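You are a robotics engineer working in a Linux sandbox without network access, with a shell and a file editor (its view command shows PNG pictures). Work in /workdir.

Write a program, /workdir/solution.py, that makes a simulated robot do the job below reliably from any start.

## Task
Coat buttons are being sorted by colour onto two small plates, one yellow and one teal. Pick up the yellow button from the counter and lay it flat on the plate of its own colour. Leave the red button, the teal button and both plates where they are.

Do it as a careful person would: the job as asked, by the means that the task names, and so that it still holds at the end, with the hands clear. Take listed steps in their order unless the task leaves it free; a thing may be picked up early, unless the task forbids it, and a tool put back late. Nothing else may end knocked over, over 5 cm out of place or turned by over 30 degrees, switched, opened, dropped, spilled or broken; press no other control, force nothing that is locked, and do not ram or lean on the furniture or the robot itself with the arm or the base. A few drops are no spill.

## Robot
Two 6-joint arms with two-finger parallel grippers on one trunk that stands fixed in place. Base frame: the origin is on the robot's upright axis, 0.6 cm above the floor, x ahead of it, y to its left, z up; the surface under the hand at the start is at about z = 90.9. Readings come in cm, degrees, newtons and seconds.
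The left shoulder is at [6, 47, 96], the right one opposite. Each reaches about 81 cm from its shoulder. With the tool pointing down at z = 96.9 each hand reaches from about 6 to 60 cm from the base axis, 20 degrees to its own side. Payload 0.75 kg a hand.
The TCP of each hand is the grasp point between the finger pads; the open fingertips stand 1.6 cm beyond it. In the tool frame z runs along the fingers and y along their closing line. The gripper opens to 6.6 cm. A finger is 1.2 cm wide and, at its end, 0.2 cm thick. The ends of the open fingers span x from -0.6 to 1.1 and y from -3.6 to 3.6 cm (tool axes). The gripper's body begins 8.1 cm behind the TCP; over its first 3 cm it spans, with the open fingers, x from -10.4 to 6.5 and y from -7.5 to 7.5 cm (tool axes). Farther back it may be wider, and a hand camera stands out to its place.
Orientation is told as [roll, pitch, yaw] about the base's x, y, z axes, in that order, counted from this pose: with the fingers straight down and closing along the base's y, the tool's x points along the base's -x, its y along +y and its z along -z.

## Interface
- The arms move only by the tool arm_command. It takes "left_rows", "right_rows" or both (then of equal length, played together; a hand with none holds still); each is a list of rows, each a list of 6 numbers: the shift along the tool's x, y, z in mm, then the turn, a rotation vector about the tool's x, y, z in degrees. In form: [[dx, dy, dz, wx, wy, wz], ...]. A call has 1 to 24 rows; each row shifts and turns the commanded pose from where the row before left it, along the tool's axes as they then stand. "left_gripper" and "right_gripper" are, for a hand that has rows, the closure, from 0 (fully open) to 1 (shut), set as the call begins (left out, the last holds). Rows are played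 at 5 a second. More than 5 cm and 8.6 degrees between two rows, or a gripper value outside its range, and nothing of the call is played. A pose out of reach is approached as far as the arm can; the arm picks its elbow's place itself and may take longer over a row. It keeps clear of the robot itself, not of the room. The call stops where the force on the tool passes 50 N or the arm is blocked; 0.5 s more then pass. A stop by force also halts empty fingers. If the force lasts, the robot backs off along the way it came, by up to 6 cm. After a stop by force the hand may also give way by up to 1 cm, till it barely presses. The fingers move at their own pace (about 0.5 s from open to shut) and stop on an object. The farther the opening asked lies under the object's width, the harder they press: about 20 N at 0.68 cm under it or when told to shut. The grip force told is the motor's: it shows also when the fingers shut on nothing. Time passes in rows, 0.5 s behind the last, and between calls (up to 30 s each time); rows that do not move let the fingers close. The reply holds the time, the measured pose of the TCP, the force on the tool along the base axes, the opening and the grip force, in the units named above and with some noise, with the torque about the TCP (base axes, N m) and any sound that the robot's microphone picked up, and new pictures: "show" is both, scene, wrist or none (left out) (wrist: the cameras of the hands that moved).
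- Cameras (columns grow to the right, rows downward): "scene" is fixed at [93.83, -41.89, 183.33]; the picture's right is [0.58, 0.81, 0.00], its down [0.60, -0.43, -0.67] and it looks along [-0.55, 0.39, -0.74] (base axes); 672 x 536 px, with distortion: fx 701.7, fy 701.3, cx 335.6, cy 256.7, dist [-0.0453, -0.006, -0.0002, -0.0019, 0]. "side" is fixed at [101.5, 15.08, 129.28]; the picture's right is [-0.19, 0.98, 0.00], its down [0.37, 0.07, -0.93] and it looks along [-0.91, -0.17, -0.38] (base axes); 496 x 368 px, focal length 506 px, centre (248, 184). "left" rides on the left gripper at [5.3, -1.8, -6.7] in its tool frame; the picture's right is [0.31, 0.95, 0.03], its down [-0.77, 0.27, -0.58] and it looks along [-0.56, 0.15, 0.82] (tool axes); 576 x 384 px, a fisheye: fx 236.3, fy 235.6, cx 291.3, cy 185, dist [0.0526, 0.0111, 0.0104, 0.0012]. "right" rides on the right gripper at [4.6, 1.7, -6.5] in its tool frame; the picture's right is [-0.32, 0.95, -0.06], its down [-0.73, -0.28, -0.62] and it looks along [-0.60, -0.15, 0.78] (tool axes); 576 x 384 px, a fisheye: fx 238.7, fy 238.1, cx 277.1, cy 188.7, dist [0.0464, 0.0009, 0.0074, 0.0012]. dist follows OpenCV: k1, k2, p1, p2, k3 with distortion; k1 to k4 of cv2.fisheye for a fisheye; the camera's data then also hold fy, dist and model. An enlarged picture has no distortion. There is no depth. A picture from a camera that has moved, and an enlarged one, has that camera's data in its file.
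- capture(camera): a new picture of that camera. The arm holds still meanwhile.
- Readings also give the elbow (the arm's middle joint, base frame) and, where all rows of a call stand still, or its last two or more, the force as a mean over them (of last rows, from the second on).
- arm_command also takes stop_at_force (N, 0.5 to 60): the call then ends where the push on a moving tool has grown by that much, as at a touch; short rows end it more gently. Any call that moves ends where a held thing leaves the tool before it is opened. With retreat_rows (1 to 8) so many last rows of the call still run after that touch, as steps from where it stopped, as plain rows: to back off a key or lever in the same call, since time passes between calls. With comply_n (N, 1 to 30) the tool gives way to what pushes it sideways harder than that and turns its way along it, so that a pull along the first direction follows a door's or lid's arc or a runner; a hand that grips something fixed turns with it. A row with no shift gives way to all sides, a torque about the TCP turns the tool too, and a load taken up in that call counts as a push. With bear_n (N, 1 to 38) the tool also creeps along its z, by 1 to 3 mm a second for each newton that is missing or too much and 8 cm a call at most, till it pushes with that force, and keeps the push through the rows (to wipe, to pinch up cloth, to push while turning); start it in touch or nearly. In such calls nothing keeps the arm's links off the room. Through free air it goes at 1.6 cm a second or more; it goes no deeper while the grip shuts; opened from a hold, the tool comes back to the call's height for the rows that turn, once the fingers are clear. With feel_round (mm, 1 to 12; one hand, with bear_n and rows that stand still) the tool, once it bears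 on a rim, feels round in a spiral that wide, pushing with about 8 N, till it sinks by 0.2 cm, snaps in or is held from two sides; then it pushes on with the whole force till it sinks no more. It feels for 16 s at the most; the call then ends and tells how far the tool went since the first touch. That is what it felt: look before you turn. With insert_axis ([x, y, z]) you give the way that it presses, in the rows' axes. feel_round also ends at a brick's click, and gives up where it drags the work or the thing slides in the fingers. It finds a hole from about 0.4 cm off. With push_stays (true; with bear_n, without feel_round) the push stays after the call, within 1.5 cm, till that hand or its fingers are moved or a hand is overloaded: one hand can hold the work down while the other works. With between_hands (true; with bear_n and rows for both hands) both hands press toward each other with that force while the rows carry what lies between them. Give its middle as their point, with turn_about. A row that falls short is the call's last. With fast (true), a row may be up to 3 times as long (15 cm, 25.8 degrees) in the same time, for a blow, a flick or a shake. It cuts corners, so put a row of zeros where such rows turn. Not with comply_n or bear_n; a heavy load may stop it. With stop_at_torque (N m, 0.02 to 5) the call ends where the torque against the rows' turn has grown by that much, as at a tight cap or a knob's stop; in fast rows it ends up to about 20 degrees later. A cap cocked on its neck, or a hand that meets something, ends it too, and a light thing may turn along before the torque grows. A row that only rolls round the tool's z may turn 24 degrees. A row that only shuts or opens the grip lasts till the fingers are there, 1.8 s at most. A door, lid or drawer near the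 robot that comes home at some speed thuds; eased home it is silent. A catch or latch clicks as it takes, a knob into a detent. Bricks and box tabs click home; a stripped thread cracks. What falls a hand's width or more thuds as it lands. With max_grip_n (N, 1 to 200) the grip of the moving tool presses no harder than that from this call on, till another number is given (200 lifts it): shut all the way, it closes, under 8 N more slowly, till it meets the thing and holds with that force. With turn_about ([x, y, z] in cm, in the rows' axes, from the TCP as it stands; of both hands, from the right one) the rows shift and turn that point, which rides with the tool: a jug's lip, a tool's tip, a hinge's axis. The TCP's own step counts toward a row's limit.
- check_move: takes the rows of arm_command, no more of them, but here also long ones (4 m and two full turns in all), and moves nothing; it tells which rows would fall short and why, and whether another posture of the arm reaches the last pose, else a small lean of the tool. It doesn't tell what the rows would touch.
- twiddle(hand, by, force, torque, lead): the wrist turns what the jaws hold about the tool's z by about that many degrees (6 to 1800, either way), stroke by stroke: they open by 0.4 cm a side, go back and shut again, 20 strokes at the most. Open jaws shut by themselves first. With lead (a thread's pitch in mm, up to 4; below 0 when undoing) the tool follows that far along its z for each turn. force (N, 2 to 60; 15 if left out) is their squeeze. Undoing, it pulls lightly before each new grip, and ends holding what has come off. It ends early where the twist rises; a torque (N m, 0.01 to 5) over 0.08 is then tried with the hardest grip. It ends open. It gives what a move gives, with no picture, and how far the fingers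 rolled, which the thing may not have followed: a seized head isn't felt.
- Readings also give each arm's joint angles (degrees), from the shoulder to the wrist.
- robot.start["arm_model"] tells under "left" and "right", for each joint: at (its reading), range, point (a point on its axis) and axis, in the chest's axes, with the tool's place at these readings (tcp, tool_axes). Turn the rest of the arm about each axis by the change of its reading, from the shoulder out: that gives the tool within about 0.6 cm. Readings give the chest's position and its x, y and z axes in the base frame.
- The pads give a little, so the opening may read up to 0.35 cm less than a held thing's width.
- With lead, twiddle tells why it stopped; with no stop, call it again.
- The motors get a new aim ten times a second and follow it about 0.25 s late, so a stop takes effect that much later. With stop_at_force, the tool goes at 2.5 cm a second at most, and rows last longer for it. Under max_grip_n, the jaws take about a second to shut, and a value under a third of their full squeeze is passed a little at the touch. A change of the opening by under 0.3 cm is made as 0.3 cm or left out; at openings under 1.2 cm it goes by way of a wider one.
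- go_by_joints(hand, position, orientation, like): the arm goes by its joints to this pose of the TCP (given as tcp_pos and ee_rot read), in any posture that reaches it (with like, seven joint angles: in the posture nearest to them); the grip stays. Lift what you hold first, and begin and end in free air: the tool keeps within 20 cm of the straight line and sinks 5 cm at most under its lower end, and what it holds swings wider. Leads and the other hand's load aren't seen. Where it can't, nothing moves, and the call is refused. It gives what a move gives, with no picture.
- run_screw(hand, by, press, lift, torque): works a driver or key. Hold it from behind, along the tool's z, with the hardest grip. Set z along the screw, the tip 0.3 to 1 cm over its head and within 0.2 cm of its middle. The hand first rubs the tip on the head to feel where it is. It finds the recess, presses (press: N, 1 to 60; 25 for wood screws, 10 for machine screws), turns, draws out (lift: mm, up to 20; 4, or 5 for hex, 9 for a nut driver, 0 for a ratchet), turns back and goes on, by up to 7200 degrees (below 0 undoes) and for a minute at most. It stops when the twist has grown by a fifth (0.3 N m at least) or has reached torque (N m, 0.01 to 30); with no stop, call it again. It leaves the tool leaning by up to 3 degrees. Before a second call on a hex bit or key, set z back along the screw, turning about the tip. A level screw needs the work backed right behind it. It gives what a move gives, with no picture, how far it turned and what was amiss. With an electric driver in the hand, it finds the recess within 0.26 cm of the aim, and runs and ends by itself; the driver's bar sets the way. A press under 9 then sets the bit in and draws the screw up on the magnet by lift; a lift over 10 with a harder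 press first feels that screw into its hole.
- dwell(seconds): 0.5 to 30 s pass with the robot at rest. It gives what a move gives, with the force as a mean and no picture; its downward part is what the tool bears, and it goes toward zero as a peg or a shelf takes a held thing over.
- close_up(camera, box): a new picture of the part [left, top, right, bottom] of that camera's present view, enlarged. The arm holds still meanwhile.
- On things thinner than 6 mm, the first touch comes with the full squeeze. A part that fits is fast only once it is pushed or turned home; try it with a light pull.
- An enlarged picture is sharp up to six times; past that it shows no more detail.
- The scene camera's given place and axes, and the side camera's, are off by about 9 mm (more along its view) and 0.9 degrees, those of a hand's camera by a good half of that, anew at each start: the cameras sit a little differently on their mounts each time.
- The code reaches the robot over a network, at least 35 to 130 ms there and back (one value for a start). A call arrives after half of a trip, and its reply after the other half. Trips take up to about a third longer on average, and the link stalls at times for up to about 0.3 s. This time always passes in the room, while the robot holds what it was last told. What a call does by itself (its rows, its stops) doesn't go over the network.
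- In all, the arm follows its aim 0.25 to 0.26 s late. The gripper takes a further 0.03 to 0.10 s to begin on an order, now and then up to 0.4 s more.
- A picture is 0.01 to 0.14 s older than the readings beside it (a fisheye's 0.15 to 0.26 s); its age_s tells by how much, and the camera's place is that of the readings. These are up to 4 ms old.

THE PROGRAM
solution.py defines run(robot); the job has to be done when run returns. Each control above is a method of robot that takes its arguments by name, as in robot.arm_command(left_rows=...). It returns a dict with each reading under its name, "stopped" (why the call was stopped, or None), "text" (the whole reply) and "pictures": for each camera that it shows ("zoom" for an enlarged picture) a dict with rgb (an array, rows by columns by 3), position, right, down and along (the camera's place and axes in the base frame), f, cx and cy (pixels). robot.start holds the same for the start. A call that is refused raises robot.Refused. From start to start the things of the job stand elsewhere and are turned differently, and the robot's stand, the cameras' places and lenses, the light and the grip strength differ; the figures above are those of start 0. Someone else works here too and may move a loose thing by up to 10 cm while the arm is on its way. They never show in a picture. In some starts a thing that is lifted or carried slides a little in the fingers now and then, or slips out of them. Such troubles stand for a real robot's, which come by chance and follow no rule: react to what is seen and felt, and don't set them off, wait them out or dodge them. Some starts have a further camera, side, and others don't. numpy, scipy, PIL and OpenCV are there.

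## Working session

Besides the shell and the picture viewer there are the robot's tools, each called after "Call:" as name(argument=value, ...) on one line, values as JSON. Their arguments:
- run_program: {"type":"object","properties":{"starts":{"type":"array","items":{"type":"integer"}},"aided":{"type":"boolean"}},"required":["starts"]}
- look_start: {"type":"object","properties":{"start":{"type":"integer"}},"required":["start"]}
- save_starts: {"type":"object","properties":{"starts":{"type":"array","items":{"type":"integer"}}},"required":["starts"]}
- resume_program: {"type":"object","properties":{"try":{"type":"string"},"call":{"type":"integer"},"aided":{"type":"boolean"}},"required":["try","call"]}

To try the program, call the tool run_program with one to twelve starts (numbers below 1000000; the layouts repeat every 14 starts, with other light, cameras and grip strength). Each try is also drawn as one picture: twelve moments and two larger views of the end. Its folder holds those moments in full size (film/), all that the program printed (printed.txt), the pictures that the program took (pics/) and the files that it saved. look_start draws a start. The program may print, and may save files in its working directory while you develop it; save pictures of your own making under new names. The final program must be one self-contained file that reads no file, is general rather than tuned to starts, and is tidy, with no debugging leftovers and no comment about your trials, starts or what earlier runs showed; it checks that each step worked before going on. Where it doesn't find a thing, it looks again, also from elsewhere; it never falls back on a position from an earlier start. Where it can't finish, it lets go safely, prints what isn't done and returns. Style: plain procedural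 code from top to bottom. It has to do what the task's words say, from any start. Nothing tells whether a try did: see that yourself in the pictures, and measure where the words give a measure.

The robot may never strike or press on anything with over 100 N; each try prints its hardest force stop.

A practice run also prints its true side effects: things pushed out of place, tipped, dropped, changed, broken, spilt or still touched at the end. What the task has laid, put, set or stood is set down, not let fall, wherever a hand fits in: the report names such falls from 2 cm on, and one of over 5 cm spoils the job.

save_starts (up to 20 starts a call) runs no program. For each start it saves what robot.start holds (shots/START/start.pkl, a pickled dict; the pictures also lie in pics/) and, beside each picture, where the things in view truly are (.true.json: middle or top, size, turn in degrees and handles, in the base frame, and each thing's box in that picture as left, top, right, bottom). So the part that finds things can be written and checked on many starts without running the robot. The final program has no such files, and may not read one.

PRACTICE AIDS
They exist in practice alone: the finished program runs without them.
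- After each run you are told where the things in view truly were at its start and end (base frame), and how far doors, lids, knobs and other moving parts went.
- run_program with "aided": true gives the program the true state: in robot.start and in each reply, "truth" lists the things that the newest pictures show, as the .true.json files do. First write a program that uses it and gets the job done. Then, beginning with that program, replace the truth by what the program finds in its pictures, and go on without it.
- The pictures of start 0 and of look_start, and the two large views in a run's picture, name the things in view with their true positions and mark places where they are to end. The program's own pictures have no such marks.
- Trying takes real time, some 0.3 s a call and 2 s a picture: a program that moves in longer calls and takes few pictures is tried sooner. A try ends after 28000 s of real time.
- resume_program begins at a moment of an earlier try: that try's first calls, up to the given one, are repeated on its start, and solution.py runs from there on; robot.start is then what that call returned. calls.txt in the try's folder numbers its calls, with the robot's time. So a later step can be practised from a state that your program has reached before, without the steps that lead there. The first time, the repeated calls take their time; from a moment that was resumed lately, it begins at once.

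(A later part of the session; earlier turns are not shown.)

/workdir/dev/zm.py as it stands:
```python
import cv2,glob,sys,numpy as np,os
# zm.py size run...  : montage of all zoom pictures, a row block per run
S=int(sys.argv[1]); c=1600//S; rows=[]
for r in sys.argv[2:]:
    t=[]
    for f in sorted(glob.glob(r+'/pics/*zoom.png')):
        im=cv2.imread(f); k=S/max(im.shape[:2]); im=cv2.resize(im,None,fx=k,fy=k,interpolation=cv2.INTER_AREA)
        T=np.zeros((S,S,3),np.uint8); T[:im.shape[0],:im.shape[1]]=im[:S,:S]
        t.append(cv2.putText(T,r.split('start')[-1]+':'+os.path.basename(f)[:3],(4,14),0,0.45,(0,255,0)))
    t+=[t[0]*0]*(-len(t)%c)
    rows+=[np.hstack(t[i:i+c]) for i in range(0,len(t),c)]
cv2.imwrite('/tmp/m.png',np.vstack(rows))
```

View /tmp/m.png

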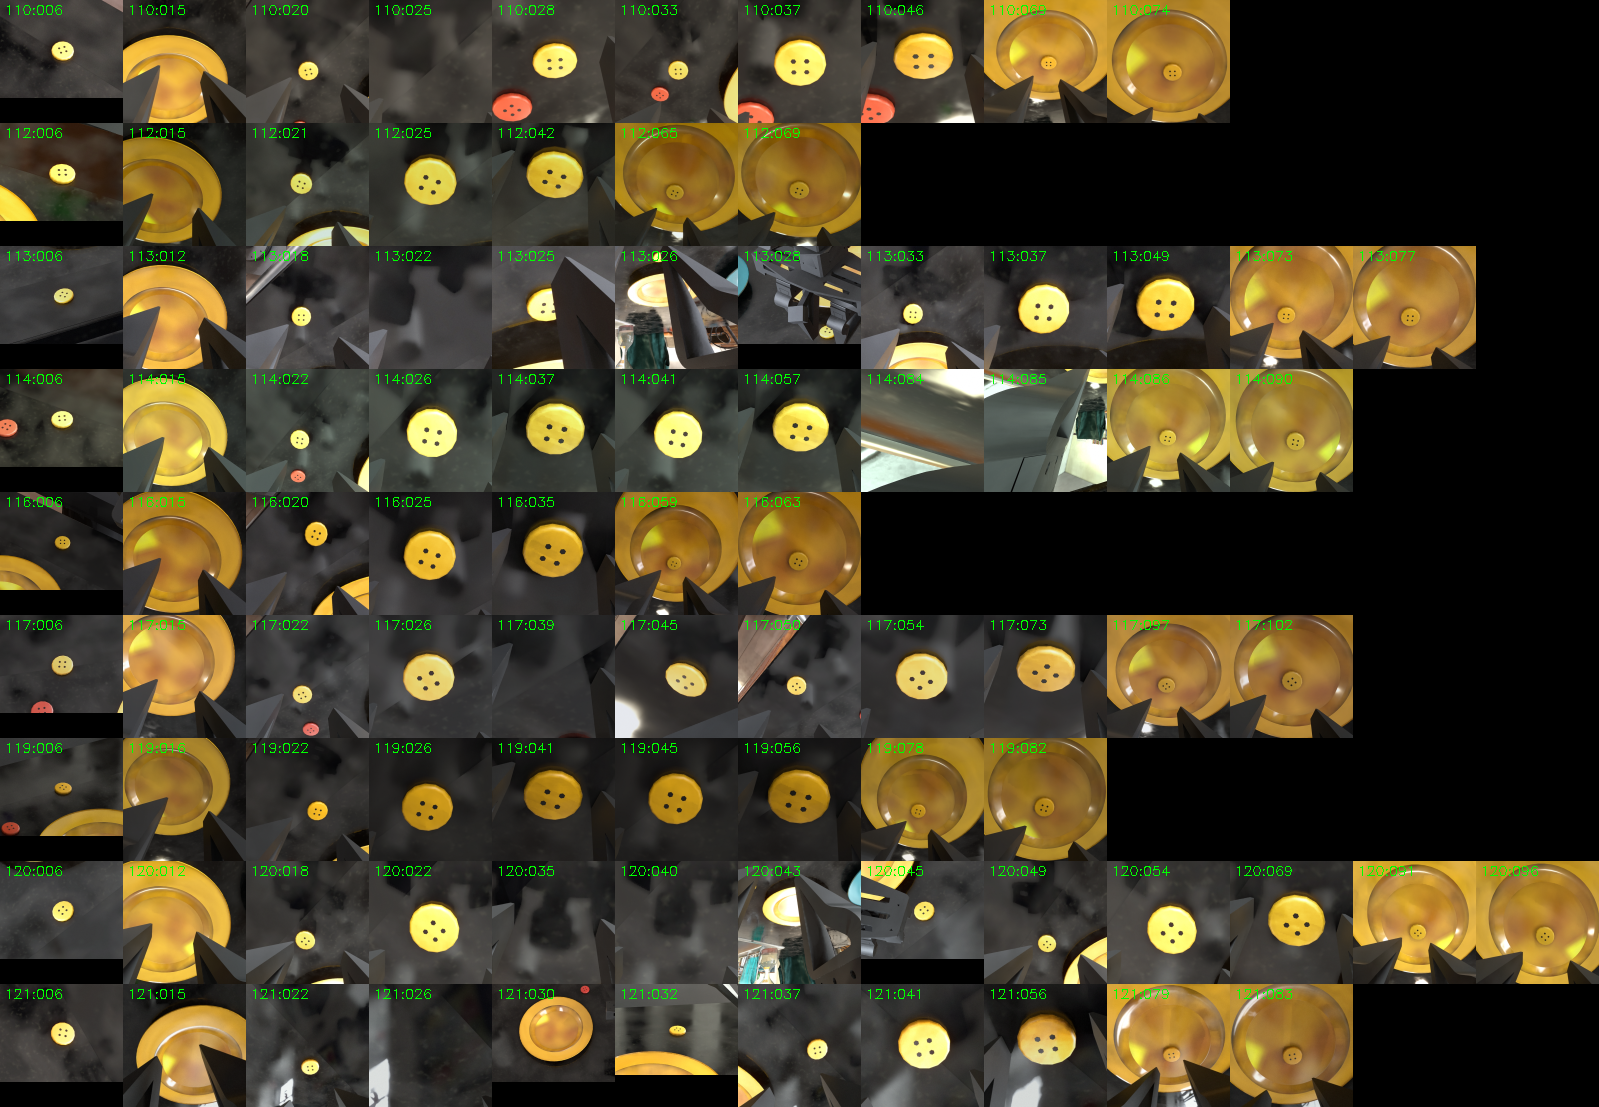

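Call:
run_program(starts=[1004,2517,9066,15331,40218,77777,123450,250013,404048,555551,731902,999983])

```text
start 1004: the program ran to its end; ended at 66 s after 62 calls; force stops 0; side effects: none; picture: runs/022_start1004/film.png
truly, at the start (base frame, cm): coat button middle [36.8, 15.8, 91.4], turned -130.0 degrees; used plate middle [50.0, 10.1, 92.2], turned -176.0 degrees; coat button middle [43.4, -1.0, 91.4], turned 90.0 degrees; dishwasher start button middle [33.1, -6.8, 79.3], slid to -0.0 (shut 0.0, open 0.2); slow cooker dial middle [38.2, 53.9, 97.1], turned to 0.0 degrees (shut 0.0, open 150.0); dishwasher program dial middle [32.4, 21.2, 79.9], turned to 0.0 degrees (shut 0.0, open 240.0); small plate middle [57.7, 33.9, 92.2], turned 90.0 degrees; coat button middle [57.7, 33.9, 91.9], turned 90.0 degrees; slow cooker lid middle [52.3, 58.9, 111.8], turned -70.0 degrees; slow cooker middle [52.3, 58.9, 100.5], turned -70.0 degrees
truly, at the end (base frame, cm): coat button middle [49.7, 10.1, 91.9], turned -123.0 degrees; used plate middle [49.5, 10.0, 92.2], turned -176.0 degrees; coat button middle [43.4, -1.0, 91.4], turned 90.0 degrees; small plate middle [57.7, 33.9, 92.2], turned 90.0 degrees; coat button middle [57.7, 33.9, 91.9], turned 90.0 degrees; dishwasher program dial middle [32.4, 21.2, 79.9], turned to 0.0 degrees (shut 0.0, open 240.0); dishwasher start button middle [33.1, -6.8, 79.3], slid to -0.0 (shut 0.0, open 0.2); slow cooker dial middle [38.2, 53.9, 97.1], turned to 0.0 degrees (shut 0.0, open 150.0); slow cooker lid middle [52.3, 58.9, 111.8], turned -70.0 degrees; slow cooker middle [52.3, 58.9, 100.5], turned -70.0 degrees
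truly, parts that move: dishwasher start button slides from 0 (shut) to 2 (open) mm: -0 at the start, -0 to -0 on the way, -0 at the end; slow cooker dial turns from 0 (shut) to 150 (open) degrees: 0 at the start, 0 to 0 on the way, 0 at the end; dishwasher program dial turns from 0 (shut) to 240 (open) degrees: 0 at the start, 0 to 0 on the way, 0 at the end
The yellow button lies flat on the yellow plate.

start 2517: the program ran to its end; ended at 55 s after 50 calls; force stops 0; side effects: coat button was let fall 3 cm into its place; picture: runs/022_start2517/film.png
truly, at the start (base frame, cm): coat button middle [36.8, 8.6, 90.8], turned 152.0 degrees; used plate middle [50.9, 6.9, 91.6], turned 93.0 degrees; coat button middle [42.2, -8.3, 90.8], turned 97.0 degrees; slow cooker dial middle [30.1, 45.5, 96.6], turned to 0.0 degrees (shut 0.0, open 150.0); small plate middle [51.9, 28.2, 91.6], turned 97.0 degrees; coat button middle [51.9, 28.2, 91.3], turned 97.0 degrees; dishwasher program dial middle [28.4, 12.4, 79.3], turned to 0.0 degrees (shut 0.0, open 240.0); slow cooker lid middle [43.5, 52.3, 111.2], turned -63.0 degrees; slow cooker middle [43.4, 52.3, 99.9], turned -63.0 degrees
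truly, at the end (base frame, cm): coat button middle [50.7, 5.9, 91.3], turned 171.0 degrees; used plate middle [50.9, 6.9, 91.6], turned 93.0 degrees; small plate middle [51.9, 28.2, 91.6], turned 97.0 degrees; coat button middle [51.9, 28.2, 91.3], turned 97.0 degrees; coat button middle [42.2, -8.3, 90.8], turned 97.0 degrees; dishwasher program dial middle [28.4, 12.4, 79.3], turned to 0.0 degrees (shut 0.0, open 240.0); slow cooker dial middle [30.1, 45.5, 96.6], turned to 0.0 degrees (shut 0.0, open 150.0); slow cooker lid middle [43.5, 52.3, 111.2], turned -63.0 degrees; slow cooker middle [43.4, 52.3, 99.9], turned -63.0 degrees
truly, parts that move: slow cooker dial turns from 0 (shut) to 150 (open) degrees: 0 at the start, 0 to 0 on the way, 0 at the end; dishwasher program dial turns from 0 (shut) to 240 (open) degrees: 0 at the start, 0 to 0 on the way, 0 at the end
The yellow button lies flat on the yellow plate.

start 9066: the program ran to its end; ended at 69 s after 64 calls; force stops 0; side effects: none; picture: runs/022_start9066/film.png
truly, at the start (base frame, cm): coat button middle [35.4, 16.1, 91.5], turned 9.0 degrees; used plate middle [48.9, 10.1, 92.3], turned 93.0 degrees; coat button middle [39.8, -5.5, 91.5], turned 93.0 degrees; slow cooker dial middle [30.9, 48.9, 97.3], turned to 0.0 degrees (shut 0.0, open 150.0); dishwasher start button middle [29.8, -11.9, 79.5], slid to -0.0 (shut 0.0, open 0.2); slow cooker lid middle [44.7, 54.9, 111.9], turned -67.0 degrees; small plate middle [51.7, 30.3, 92.3], turned 93.0 degrees; coat button middle [51.7, 30.3, 92.0], turned 93.0 degrees; slow cooker middle [44.6, 54.9, 100.6], turned -67.0 degrees
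truly, at the end (base frame, cm): coat button middle [49.2, 9.9, 92.0], turned 17.0 degrees; used plate middle [48.9, 10.1, 92.3], turned 93.0 degrees; small plate middle [51.7, 30.3, 92.3], turned 93.0 degrees; coat button middle [51.7, 30.3, 92.0], turned 93.0 degrees; coat button middle [39.8, -5.5, 91.5], turned 93.0 degrees; dishwasher program dial middle [27.2, 16.0, 80.1], turned to 0.0 degrees (shut 0.0, open 240.0); slow cooker dial middle [30.9, 48.9, 97.3], turned to 0.0 degrees (shut 0.0, open 150.0); slow cooker lid middle [44.7, 54.9, 111.9], turned -67.0 degrees; slow cooker middle [44.6, 54.9, 100.6], turned -67.0 degrees; dishwasher start button middle [29.8, -11.9, 79.5], slid to -0.0 (shut 0.0, open 0.2)
truly, parts that move: slow cooker dial turns from 0 (shut) to 150 (open) degrees: 0 at the start, 0 to 0 on the way, 0 at the end; dishwasher start button slides from 0 (shut) to 2 (open) mm: -0 at the start, -0 to -0 on the way, -0 at the end; dishwasher program dial turns from 0 (shut) to 240 (open) degrees: 0 at the start, 0 to 0 on the way, 0 at the end
The yellow button lies flat on the yellow plate.

start 15331: the program ran to its end; ended at 62 s after 57 calls; force stops 0; side effects: none; picture: runs/022_start15331/film.png
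truly, at the start (base frame, cm): coat button middle [32.7, 14.3, 92.6], turned 50.0 degrees; used plate middle [50.5, 7.4, 93.4], turned -87.0 degrees; slow cooker dial middle [36.9, 48.7, 98.4], turned to 0.0 degrees (shut 0.0, open 150.0); slow cooker lid middle [51.2, 53.4, 113.0], turned -72.0 degrees; coat button middle [40.6, -6.3, 92.6], turned 88.0 degrees; slow cooker middle [51.1, 53.4, 101.7], turned -72.0 degrees; small plate middle [55.8, 28.2, 93.4], turned 88.0 degrees; coat button middle [55.8, 28.2, 93.1], turned 88.0 degrees; cutlery cupboard top drawer middle [50.7, 60.9, 77.2], slid to 0.0 (shut 0.0, open 39.2)
truly, at the end (base frame, cm): coat button middle [50.6, 7.4, 93.1], turned 59.0 degrees; used plate middle [50.5, 7.4, 93.4], turned -87.0 degrees; small plate middle [55.8, 28.2, 93.4], turned 88.0 degrees; coat button middle [55.8, 28.2, 93.1], turned 88.0 degrees; coat button middle [40.6, -6.3, 92.6], turned 88.0 degrees; slow cooker dial middle [36.9, 48.7, 98.4], turned to 0.0 degrees (shut 0.0, open 150.0); slow cooker lid middle [51.2, 53.4, 113.0], turned -72.0 degrees; slow cooker middle [51.1, 53.4, 101.7], turned -72.0 degrees
truly, parts that move: slow cooker dial turns from 0 (shut) to 150 (open) degrees: 0 at the start, 0 to 0 on the way, 0 at the end; cutlery cupboard top drawer slides from 0 (shut) to 392 (open) mm: 0 at the start, 0 to 0 on the way, 0 at the end; dishwasher program dial turns from 0 (shut) to 240 (open) degrees: 0 at the start, 0 to 0 on the way, 0 at the end
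The yellow button lies flat on the yellow plate.

start 40218: the program ran to its end; ended at 61 s after 58 calls; force stops 0; side effects: none; picture: runs/022_start40218/film.png
truly, at the start (base frame, cm): coat button middle [36.8, 15.8, 91.4], turned -130.0 degrees; used plate middle [50.0, 10.1, 92.2], turned -176.0 degrees; coat button middle [43.4, -1.0, 91.4], turned 90.0 degrees; dishwasher start button middle [33.1, -6.8, 79.3], slid to -0.0 (shut 0.0, open 0.2); slow cooker dial middle [38.2, 53.9, 97.1], turned to 0.0 degrees (shut 0.0, open 150.0); small plate middle [57.7, 33.9, 92.2], turned 90.0 degrees; coat button middle [57.7, 33.9, 91.9], turned 90.0 degrees; slow cooker lid middle [52.3, 58.9, 111.8], turned -70.0 degrees; dishwasher program dial middle [32.4, 21.2, 79.9], turned to 0.0 degrees (shut 0.0, open 240.0); dishwasher power button middle [33.3, 27.2, 79.3], slid to -0.0 (shut 0.0, open 0.2); slow cooker middle [52.3, 58.9, 100.5], turned -70.0 degrees
truly, at the end (base frame, cm): coat button middle [50.0, 10.1, 91.9], turned -123.0 degrees; used plate middle [49.8, 9.9, 92.2], turned -176.0 degrees; coat button middle [43.4, -1.0, 91.4], turned 90.0 degrees; small plate middle [57.7, 33.9, 92.2], turned 90.0 degrees; coat button middle [57.7, 33.9, 91.9], turned 90.0 degrees; dishwasher program dial middle [32.4, 21.2, 79.9], turned to 0.0 degrees (shut 0.0, open 240.0); dishwasher power button middle [33.3, 27.2, 79.3], slid to -0.0 (shut 0.0, open 0.2); dishwasher start button middle [33.1, -6.8, 79.3], slid to -0.0 (shut 0.0, open 0.2)
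truly, parts that move: dishwasher start button slides from 0 (shut) to 2 (open) mm: -0 at the start, -0 to -0 on the way, -0 at the end; slow cooker dial turns from 0 (shut) to 150 (open) degrees: 0 at the start, 0 to 0 on the way, 0 at the end; dishwasher program dial turns from 0 (shut) to 240 (open) degrees: 0 at the start, 0 to 0 on the way, 0 at the end; dishwasher power button slides from 0 (shut) to 2 (open) mm: -0 at the start, -0 to -0 on the way, -0 at the end
The yellow button lies flat on the yellow plate.

start 77777: the program ran to its end; ended at 76 s after 73 calls; force stops 0; side effects: none; picture: runs/022_start77777/film.png
truly, at the start (base frame, cm): coat button middle [34.5, 12.6, 92.7], turned 38.0 degrees; used plate middle [50.2, 12.4, 93.5], turned 5.0 degrees; small plate middle [50.4, 39.5, 93.5], turned 96.0 degrees; coat button middle [50.4, 39.5, 93.2], turned 96.0 degrees; slow cooker dial middle [28.7, 57.1, 98.4], turned to 0.0 degrees (shut 0.0, open 150.0); slow cooker lid middle [42.2, 63.7, 113.1], turned -64.0 degrees; slow cooker middle [42.1, 63.7, 101.8], turned -64.0 degrees; coat button middle [40.3, 3.2, 92.7], turned 96.0 degrees
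truly, at the end (base frame, cm): coat button middle [50.3, 12.4, 93.2], turned 54.0 degrees; used plate middle [50.1, 12.4, 93.5], turned 5.0 degrees; coat button middle [40.3, 3.2, 92.7], turned 96.0 degrees; small plate middle [50.4, 39.5, 93.5], turned 96.0 degrees; coat button middle [50.4, 39.5, 93.2], turned 96.0 degrees; slow cooker dial middle [28.7, 57.1, 98.4], turned to 0.0 degrees (shut 0.0, open 150.0)
truly, parts that move: slow cooker dial turns from 0 (shut) to 150 (open) degrees: 0 at the start, 0 to 0 on the way, 0 at the end
The yellow button lies flat on the yellow plate.

start 123450: the program ran to its end; ended at 60 s after 58 calls; force stops 0; side effects: none; picture: runs/022_start123450/film.png
truly, at the start (base frame, cm): coat button middle [38.1, 1.6, 91.1], turned -37.0 degrees; used plate middle [54.0, 6.7, 91.9], turned -82.0 degrees; coat button middle [43.0, -6.2, 91.1], turned 87.0 degrees; dishwasher program dial middle [32.8, 16.5, 79.7], turned to 0.0 degrees (shut 0.0, open 240.0); small plate middle [58.6, 28.1, 91.9], turned 87.0 degrees; coat button middle [58.6, 28.1, 91.6], turned 87.0 degrees; slow cooker dial middle [40.0, 48.9, 96.9], turned to 0.0 degrees (shut 0.0, open 150.0); slow cooker lid middle [54.3, 53.3, 111.5], turned -73.0 degrees; slow cooker middle [54.2, 53.3, 100.2], turned -73.0 degrees
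truly, at the end (base frame, cm): coat button middle [53.8, 6.7, 91.6], turned -20.0 degrees; used plate middle [53.8, 6.6, 91.9], turned -82.0 degrees; small plate middle [58.6, 28.1, 91.9], turned 87.0 degrees; coat button middle [58.6, 28.1, 91.6], turned 87.0 degrees; coat button middle [43.0, -6.2, 91.1], turned 87.0 degrees; slow cooker middle [54.2, 53.3, 100.2], turned -73.0 degrees
truly, parts that move: dishwasher program dial turns from 0 (shut) to 240 (open) degrees: 0 at the start, 0 to 0 on the way, 0 at the end; slow cooker dial turns from 0 (shut) to 150 (open) degrees: 0 at the start, 0 to 0 on the way, 0 at the end
The yellow button lies flat on the yellow plate.

start 250013: the program ran to its end; ended at 88 s after 82 calls; force stops 0; side effects: none; picture: runs/022_start250013/film.png
truly, at the start (base frame, cm): coat button middle [32.7, 14.3, 92.6], turned 50.0 degrees; used plate middle [50.5, 7.4, 93.4], turned -87.0 degrees; coat button middle [40.6, -6.3, 92.6], turned 88.0 degrees; slow cooker dial middle [36.9, 48.7, 98.4], turned to 0.0 degrees (shut 0.0, open 150.0); small plate middle [55.8, 28.2, 93.4], turned 88.0 degrees; coat button middle [55.8, 28.2, 93.1], turned 88.0 degrees; dishwasher program dial middle [30.1, 16.3, 81.1], turned to 0.0 degrees (shut 0.0, open 240.0); slow cooker lid middle [51.2, 53.4, 113.0], turned -72.0 degrees; slow cooker middle [51.1, 53.4, 101.7], turned -72.0 degrees
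truly, at the end (base frame, cm): coat button middle [50.9, 7.5, 93.1], turned 24.0 degrees; used plate middle [50.9, 7.6, 93.4], turned -87.0 degrees; small plate middle [55.8, 28.2, 93.4], turned 88.0 degrees; coat button middle [55.8, 28.2, 93.1], turned 88.0 degrees; coat button middle [40.6, -6.3, 92.6], turned 88.0 degrees; dishwasher program dial middle [30.1, 16.3, 81.1], turned to 0.0 degrees (shut 0.0, open 240.0); slow cooker lid middle [51.2, 53.4, 113.0], turned -72.0 degrees; slow cooker middle [51.1, 53.4, 101.7], turned -72.0 degrees
truly, parts that move: slow cooker dial turns from 0 (shut) to 150 (open) degrees: 0 at the start, 0 to 0 on the way, 0 at the end; dishwasher program dial turns from 0 (shut) to 240 (open) degrees: 0 at the start, 0 to 0 on the way, 0 at the end
The yellow button lies flat on the yellow plate.

start 404048: the program ran to its end; ended at 78 s after 68 calls; force stops 0; side effects: none; picture: runs/022_start404048/film.png
truly, at the start (base frame, cm): coat button middle [35.4, 16.1, 91.5], turned 9.0 degrees; used plate middle [48.9, 10.1, 92.3], turned 93.0 degrees; coat button middle [39.8, -5.5, 91.5], turned 93.0 degrees; small plate middle [51.7, 30.3, 92.3], turned 93.0 degrees; coat button middle [51.7, 30.3, 92.0], turned 93.0 degrees; slow cooker dial middle [30.9, 48.9, 97.3], turned to 0.0 degrees (shut 0.0, open 150.0); dishwasher start button middle [29.8, -11.9, 79.5], slid to -0.0 (shut 0.0, open 0.2); slow cooker lid middle [44.7, 54.9, 111.9], turned -67.0 degrees; slow cooker middle [44.6, 54.9, 100.6], turned -67.0 degrees
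truly, at the end (base frame, cm): coat button middle [49.0, 9.9, 92.0], turned 17.0 degrees; used plate middle [48.8, 10.0, 92.3], turned 94.0 degrees; small plate middle [51.7, 30.3, 92.3], turned 93.0 degrees; coat button middle [51.7, 30.3, 92.0], turned 93.0 degrees; coat button middle [39.8, -5.5, 91.5], turned 93.0 degrees; dishwasher program dial middle [27.2, 16.0, 80.1], turned to 0.0 degrees (shut 0.0, open 240.0); slow cooker dial middle [30.9, 48.9, 97.3], turned to 0.0 degrees (shut 0.0, open 150.0); slow cooker lid middle [44.7, 54.9, 111.9], turned -67.0 degrees; slow cooker middle [44.6, 54.9, 100.6], turned -67.0 degrees; dishwasher start button middle [29.8, -11.9, 79.5], slid to -0.0 (shut 0.0, open 0.2)
truly, parts that move: slow cooker dial turns from 0 (shut) to 150 (open) degrees: 0 at the start, 0 to 0 on the way, 0 at the end; dishwasher start button slides from 0 (shut) to 2 (open) mm: -0 at the start, -0 to -0 on the way, -0 at the end; hot tap turns from 0 (shut) to 70 (open) degrees: 0 at the start, 0 to 0 on the way, 0 at the end; faucet spout turns from -20 (shut) to 95 (open) degrees: 0 at the start, 0 to 0 on the way, 0 at the end; cold tap turns from 0 (shut) to 70 (open) degrees: 0 at the start, 0 to 0 on the way, 0 at the end; soap pump slides from 0 (shut) to 18 (open) mm: -0 at the start, -0 to -0 on the way, -0 at the end; dishwasher program dial turns from 0 (shut) to 240 (open) degrees: 0 at the start, 0 to 0 on the way, 0 at the end
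The yellow button lies flat on the yellow plate.

start 555551: the program ran to its end; ended at 88 s after 76 calls; force stops 0; side effects: none; picture: runs/022_start555551/film.png
truly, at the start (base frame, cm): coat button middle [34.0, 19.8, 91.3], turned -165.0 degrees; used plate middle [50.4, 5.1, 92.1], turned 87.0 degrees; coat button middle [39.6, -5.8, 91.3], turned 87.0 degrees; slow cooker dial middle [36.7, 49.3, 97.0], turned to 0.0 degrees (shut 0.0, open 150.0); small plate middle [55.3, 28.5, 92.1], turned 87.0 degrees; coat button middle [55.3, 28.5, 91.8], turned 87.0 degrees; dishwasher program dial middle [29.5, 16.9, 79.8], turned to 0.0 degrees (shut 0.0, open 240.0); dishwasher start button middle [29.0, -11.1, 79.2], slid to -0.0 (shut 0.0, open 0.2); slow cooker lid middle [51.1, 53.7, 111.7], turned -73.0 degrees; slow cooker middle [51.0, 53.7, 100.4], turned -73.0 degrees
truly, at the end (base frame, cm): coat button middle [50.7, 5.0, 91.8], turned -163.0 degrees; used plate middle [50.5, 4.9, 92.1], turned 87.0 degrees; coat button middle [39.6, -5.8, 91.3], turned 87.0 degrees; small plate middle [55.3, 28.5, 92.1], turned 87.0 degrees; coat button middle [55.3, 28.5, 91.8], turned 87.0 degrees; dishwasher program dial middle [29.5, 16.9, 79.8], turned to 0.0 degrees (shut 0.0, open 240.0); dishwasher start button middle [29.0, -11.1, 79.2], slid to -0.0 (shut 0.0, open 0.2); slow cooker dial middle [36.7, 49.3, 97.0], turned to 0.0 degrees (shut 0.0, open 150.0); slow cooker lid middle [51.1, 53.7, 111.7], turned -73.0 degrees; slow cooker middle [51.0, 53.7, 100.4], turned -73.0 degrees; faucet spout middle [67.6, -51.1, 111.7], turned to 0.0 degrees (shut -20.0, open 95.0)
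truly, parts that move: slow cooker dial turns from 0 (shut) to 150 (open) degrees: 0 at the start, 0 to 0 on the way, 0 at the end; dishwasher program dial turns from 0 (shut) to 240 (open) degrees: 0 at the start, 0 to 0 on the way, 0 at the end; dishwasher start button slides from 0 (shut) to 2 (open) mm: -0 at the start, -0 to -0 on the way, -0 at the end; faucet spout turns from -20 (shut) to 95 (open) degrees: 0 at the start, 0 to 0 on the way, 0 at the end
The yellow button lies flat on the yellow plate.

start 731902: the program ran to its end; ended at 70 s after 63 calls; force stops 0; side effects: none; picture: runs/022_start731902/film.png
truly, at the start (base frame, cm): coat button middle [36.8, 15.8, 91.4], turned -130.0 degrees; used plate middle [50.0, 10.1, 92.2], turned -176.0 degrees; coat button middle [43.4, -1.0, 91.4], turned 90.0 degrees; dishwasher program dial middle [32.4, 21.2, 79.9], turned to 0.0 degrees (shut 0.0, open 240.0); slow cooker dial middle [38.2, 53.9, 97.1], turned to 0.0 degrees (shut 0.0, open 150.0); small plate middle [57.7, 33.9, 92.2], turned 90.0 degrees; coat button middle [57.7, 33.9, 91.9], turned 90.0 degrees; slow cooker lid middle [52.3, 58.9, 111.8], turned -70.0 degrees
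truly, at the end (base frame, cm): coat button middle [50.0, 10.0, 91.9], turned -123.0 degrees; used plate middle [50.0, 10.1, 92.2], turned -176.0 degrees; coat button middle [43.4, -1.0, 91.4], turned 90.0 degrees; small plate middle [57.7, 33.9, 92.2], turned 90.0 degrees; coat button middle [57.7, 33.9, 91.9], turned 90.0 degrees; slow cooker dial middle [38.2, 53.9, 97.1], turned to 0.0 degrees (shut 0.0, open 150.0); slow cooker lid middle [52.3, 58.9, 111.8], turned -70.0 degrees; slow cooker middle [52.3, 58.9, 100.5], turned -70.0 degrees
truly, parts that move: dishwasher program dial turns from 0 (shut) to 240 (open) degrees: 0 at the start, 0 to 0 on the way, 0 at the end; slow cooker dial turns from 0 (shut) to 150 (open) degrees: 0 at the start, 0 to 0 on the way, 0 at the end
The yellow button lies flat on the yellow plate.

start 999983: the program ran to its end; ended at 62 s after 60 calls; force stops 0; side effects: none; picture: runs/022_start999983/film.png
truly, at the start (base frame, cm): coat button middle [33.4, -1.0, 90.8], turned -104.0 degrees; used plate middle [45.0, 11.3, 91.6], turned -94.0 degrees; coat button middle [38.4, -4.0, 90.8], turned 87.0 degrees; small plate middle [54.1, 30.3, 91.6], turned 87.0 degrees; coat button middle [54.1, 30.3, 91.3], turned 87.0 degrees; slow cooker dial middle [35.5, 51.1, 96.6], turned to 0.0 degrees (shut 0.0, open 150.0); slow cooker lid middle [49.8, 55.6, 111.2], turned -73.0 degrees
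truly, at the end (base frame, cm): coat button middle [44.9, 11.3, 91.3], turned -86.0 degrees; used plate middle [45.0, 11.3, 91.6], turned -94.0 degrees; small plate middle [54.1, 30.3, 91.6], turned 87.0 degrees; coat button middle [54.1, 30.3, 91.3], turned 87.0 degrees; coat button middle [38.4, -4.0, 90.8], turned 87.0 degrees; slow cooker dial middle [35.5, 51.1, 96.6], turned to 0.0 degrees (shut 0.0, open 150.0); slow cooker lid middle [49.8, 55.6, 111.2], turned -73.0 degrees; slow cooker middle [49.8, 55.5, 99.9], turned -73.0 degrees; faucet spout middle [66.5, -49.2, 111.2], turned to 0.0 degrees (shut -20.0, open 95.0)
truly, parts that move: slow cooker dial turns from 0 (shut) to 150 (open) degrees: 0 at the start, 0 to 0 on the way, 0 at the end; faucet spout turns from -20 (shut) to 95 (open) degrees: 0 at the start, 0 to 0 on the way, 0 at the end
The yellow button lies flat on the yellow plate.
```

```bash
cd /workdir && sed -n 28,60p runs/022_start2517/calls.txt | tr '\n' ';'; echo; ls runs/022_start2517/pics | grep png | tr '\n' ' '; python3 dev/zm.py 123 runs/022_start*
```

```text
28 30.0 s arm_command;29 31.5 s arm_command;30 32.9 s arm_command;31 33.0 s capture;32 33.1 s close_up;33 34.8 s arm_command;34 36.4 s arm_command;35 37.8 s arm_command;36 37.9 s capture;37 38.2 s capture;38 40.1 s arm_command;39 42.1 s arm_command;40 44.8 s arm_command;41 46.9 s arm_command;42 48.3 s arm_command;43 48.4 s capture;44 48.6 s close_up;45 50.1 s arm_command;46 51.7 s arm_command;47 51.8 s capture;48 52.0 s close_up;49 52.1 s capture;50 54.5 s arm_command;
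000_left.png 000_right.png 000_scene.png 000_side.png 001_scene.png 002_side.png 003_left.png 004_right.png 005_scene.png 006_zoom.png 014_left.png 015_zoom.png 016_left.png 019_left.png 021_zoom.png 022_left.png 024_left.png 025_zoom.png 036_left.png 037_zoom.png 042_left.png 043_scene.png 050_left.png 051_zoom.png 055_left.png 056_zoom.png 057_left.png 
```

View /tmp/m.png

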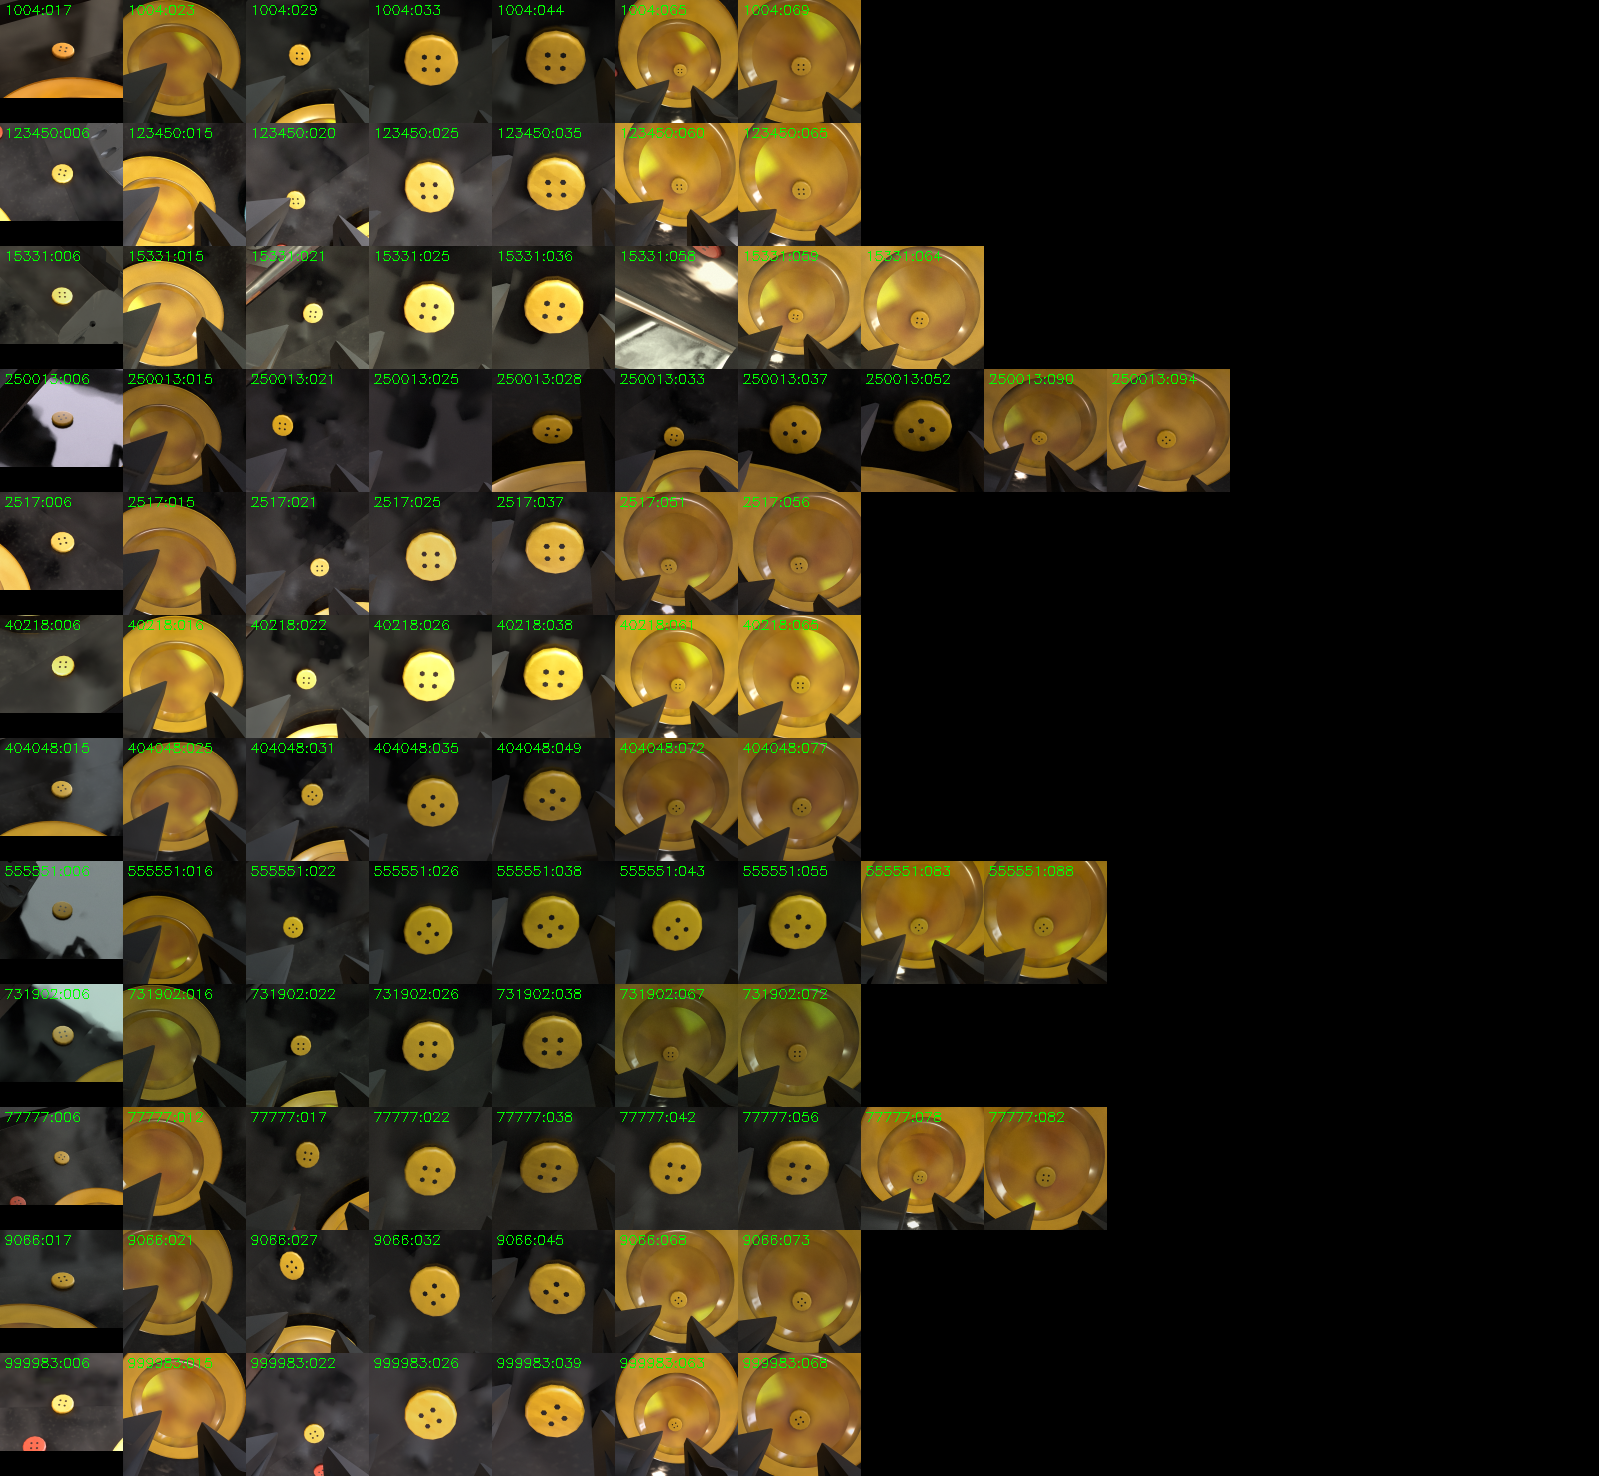

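```bash
cd /workdir && md5sum solution.py dev/core.py runs/021_start110/solution.py runs/022_start2517/solution.py && cat runs/02[12]_start*/printed.txt | sort | uniq -c && grep -n "#" solution.py | grep -v -- "-----"
```

```text
76205343cf353d95529ff73702abc3ff  solution.py
76205343cf353d95529ff73702abc3ff  dev/core.py
76205343cf353d95529ff73702abc3ff  runs/021_start110/solution.py
76205343cf353d95529ff73702abc3ff  runs/022_start2517/solution.py
     24 The yellow button lies flat on the yellow plate.
17:# The robot.
20:SLACK = np.array([0.12, 1.0, 0.0, 0.45, 0.06, 0.2, 0.06])  # how far friction lets each joint trail
21:TIP_CORNER = np.array([1.1, 0.0, 1.6])  # between the fingertips, on the camera's side (tool axes)
28:# Rough sizes and colours of the things.
30:EDGE_HEIGHT = 1.7  # of the rim's outer edge
33:HOLE_SPAN = 0.8  # between opposite thread holes
34:HUES = {"yellow": (25, 12), "red": (2, 10), "teal": (90, 18)}  # middle, half width (OpenCV hue)
```

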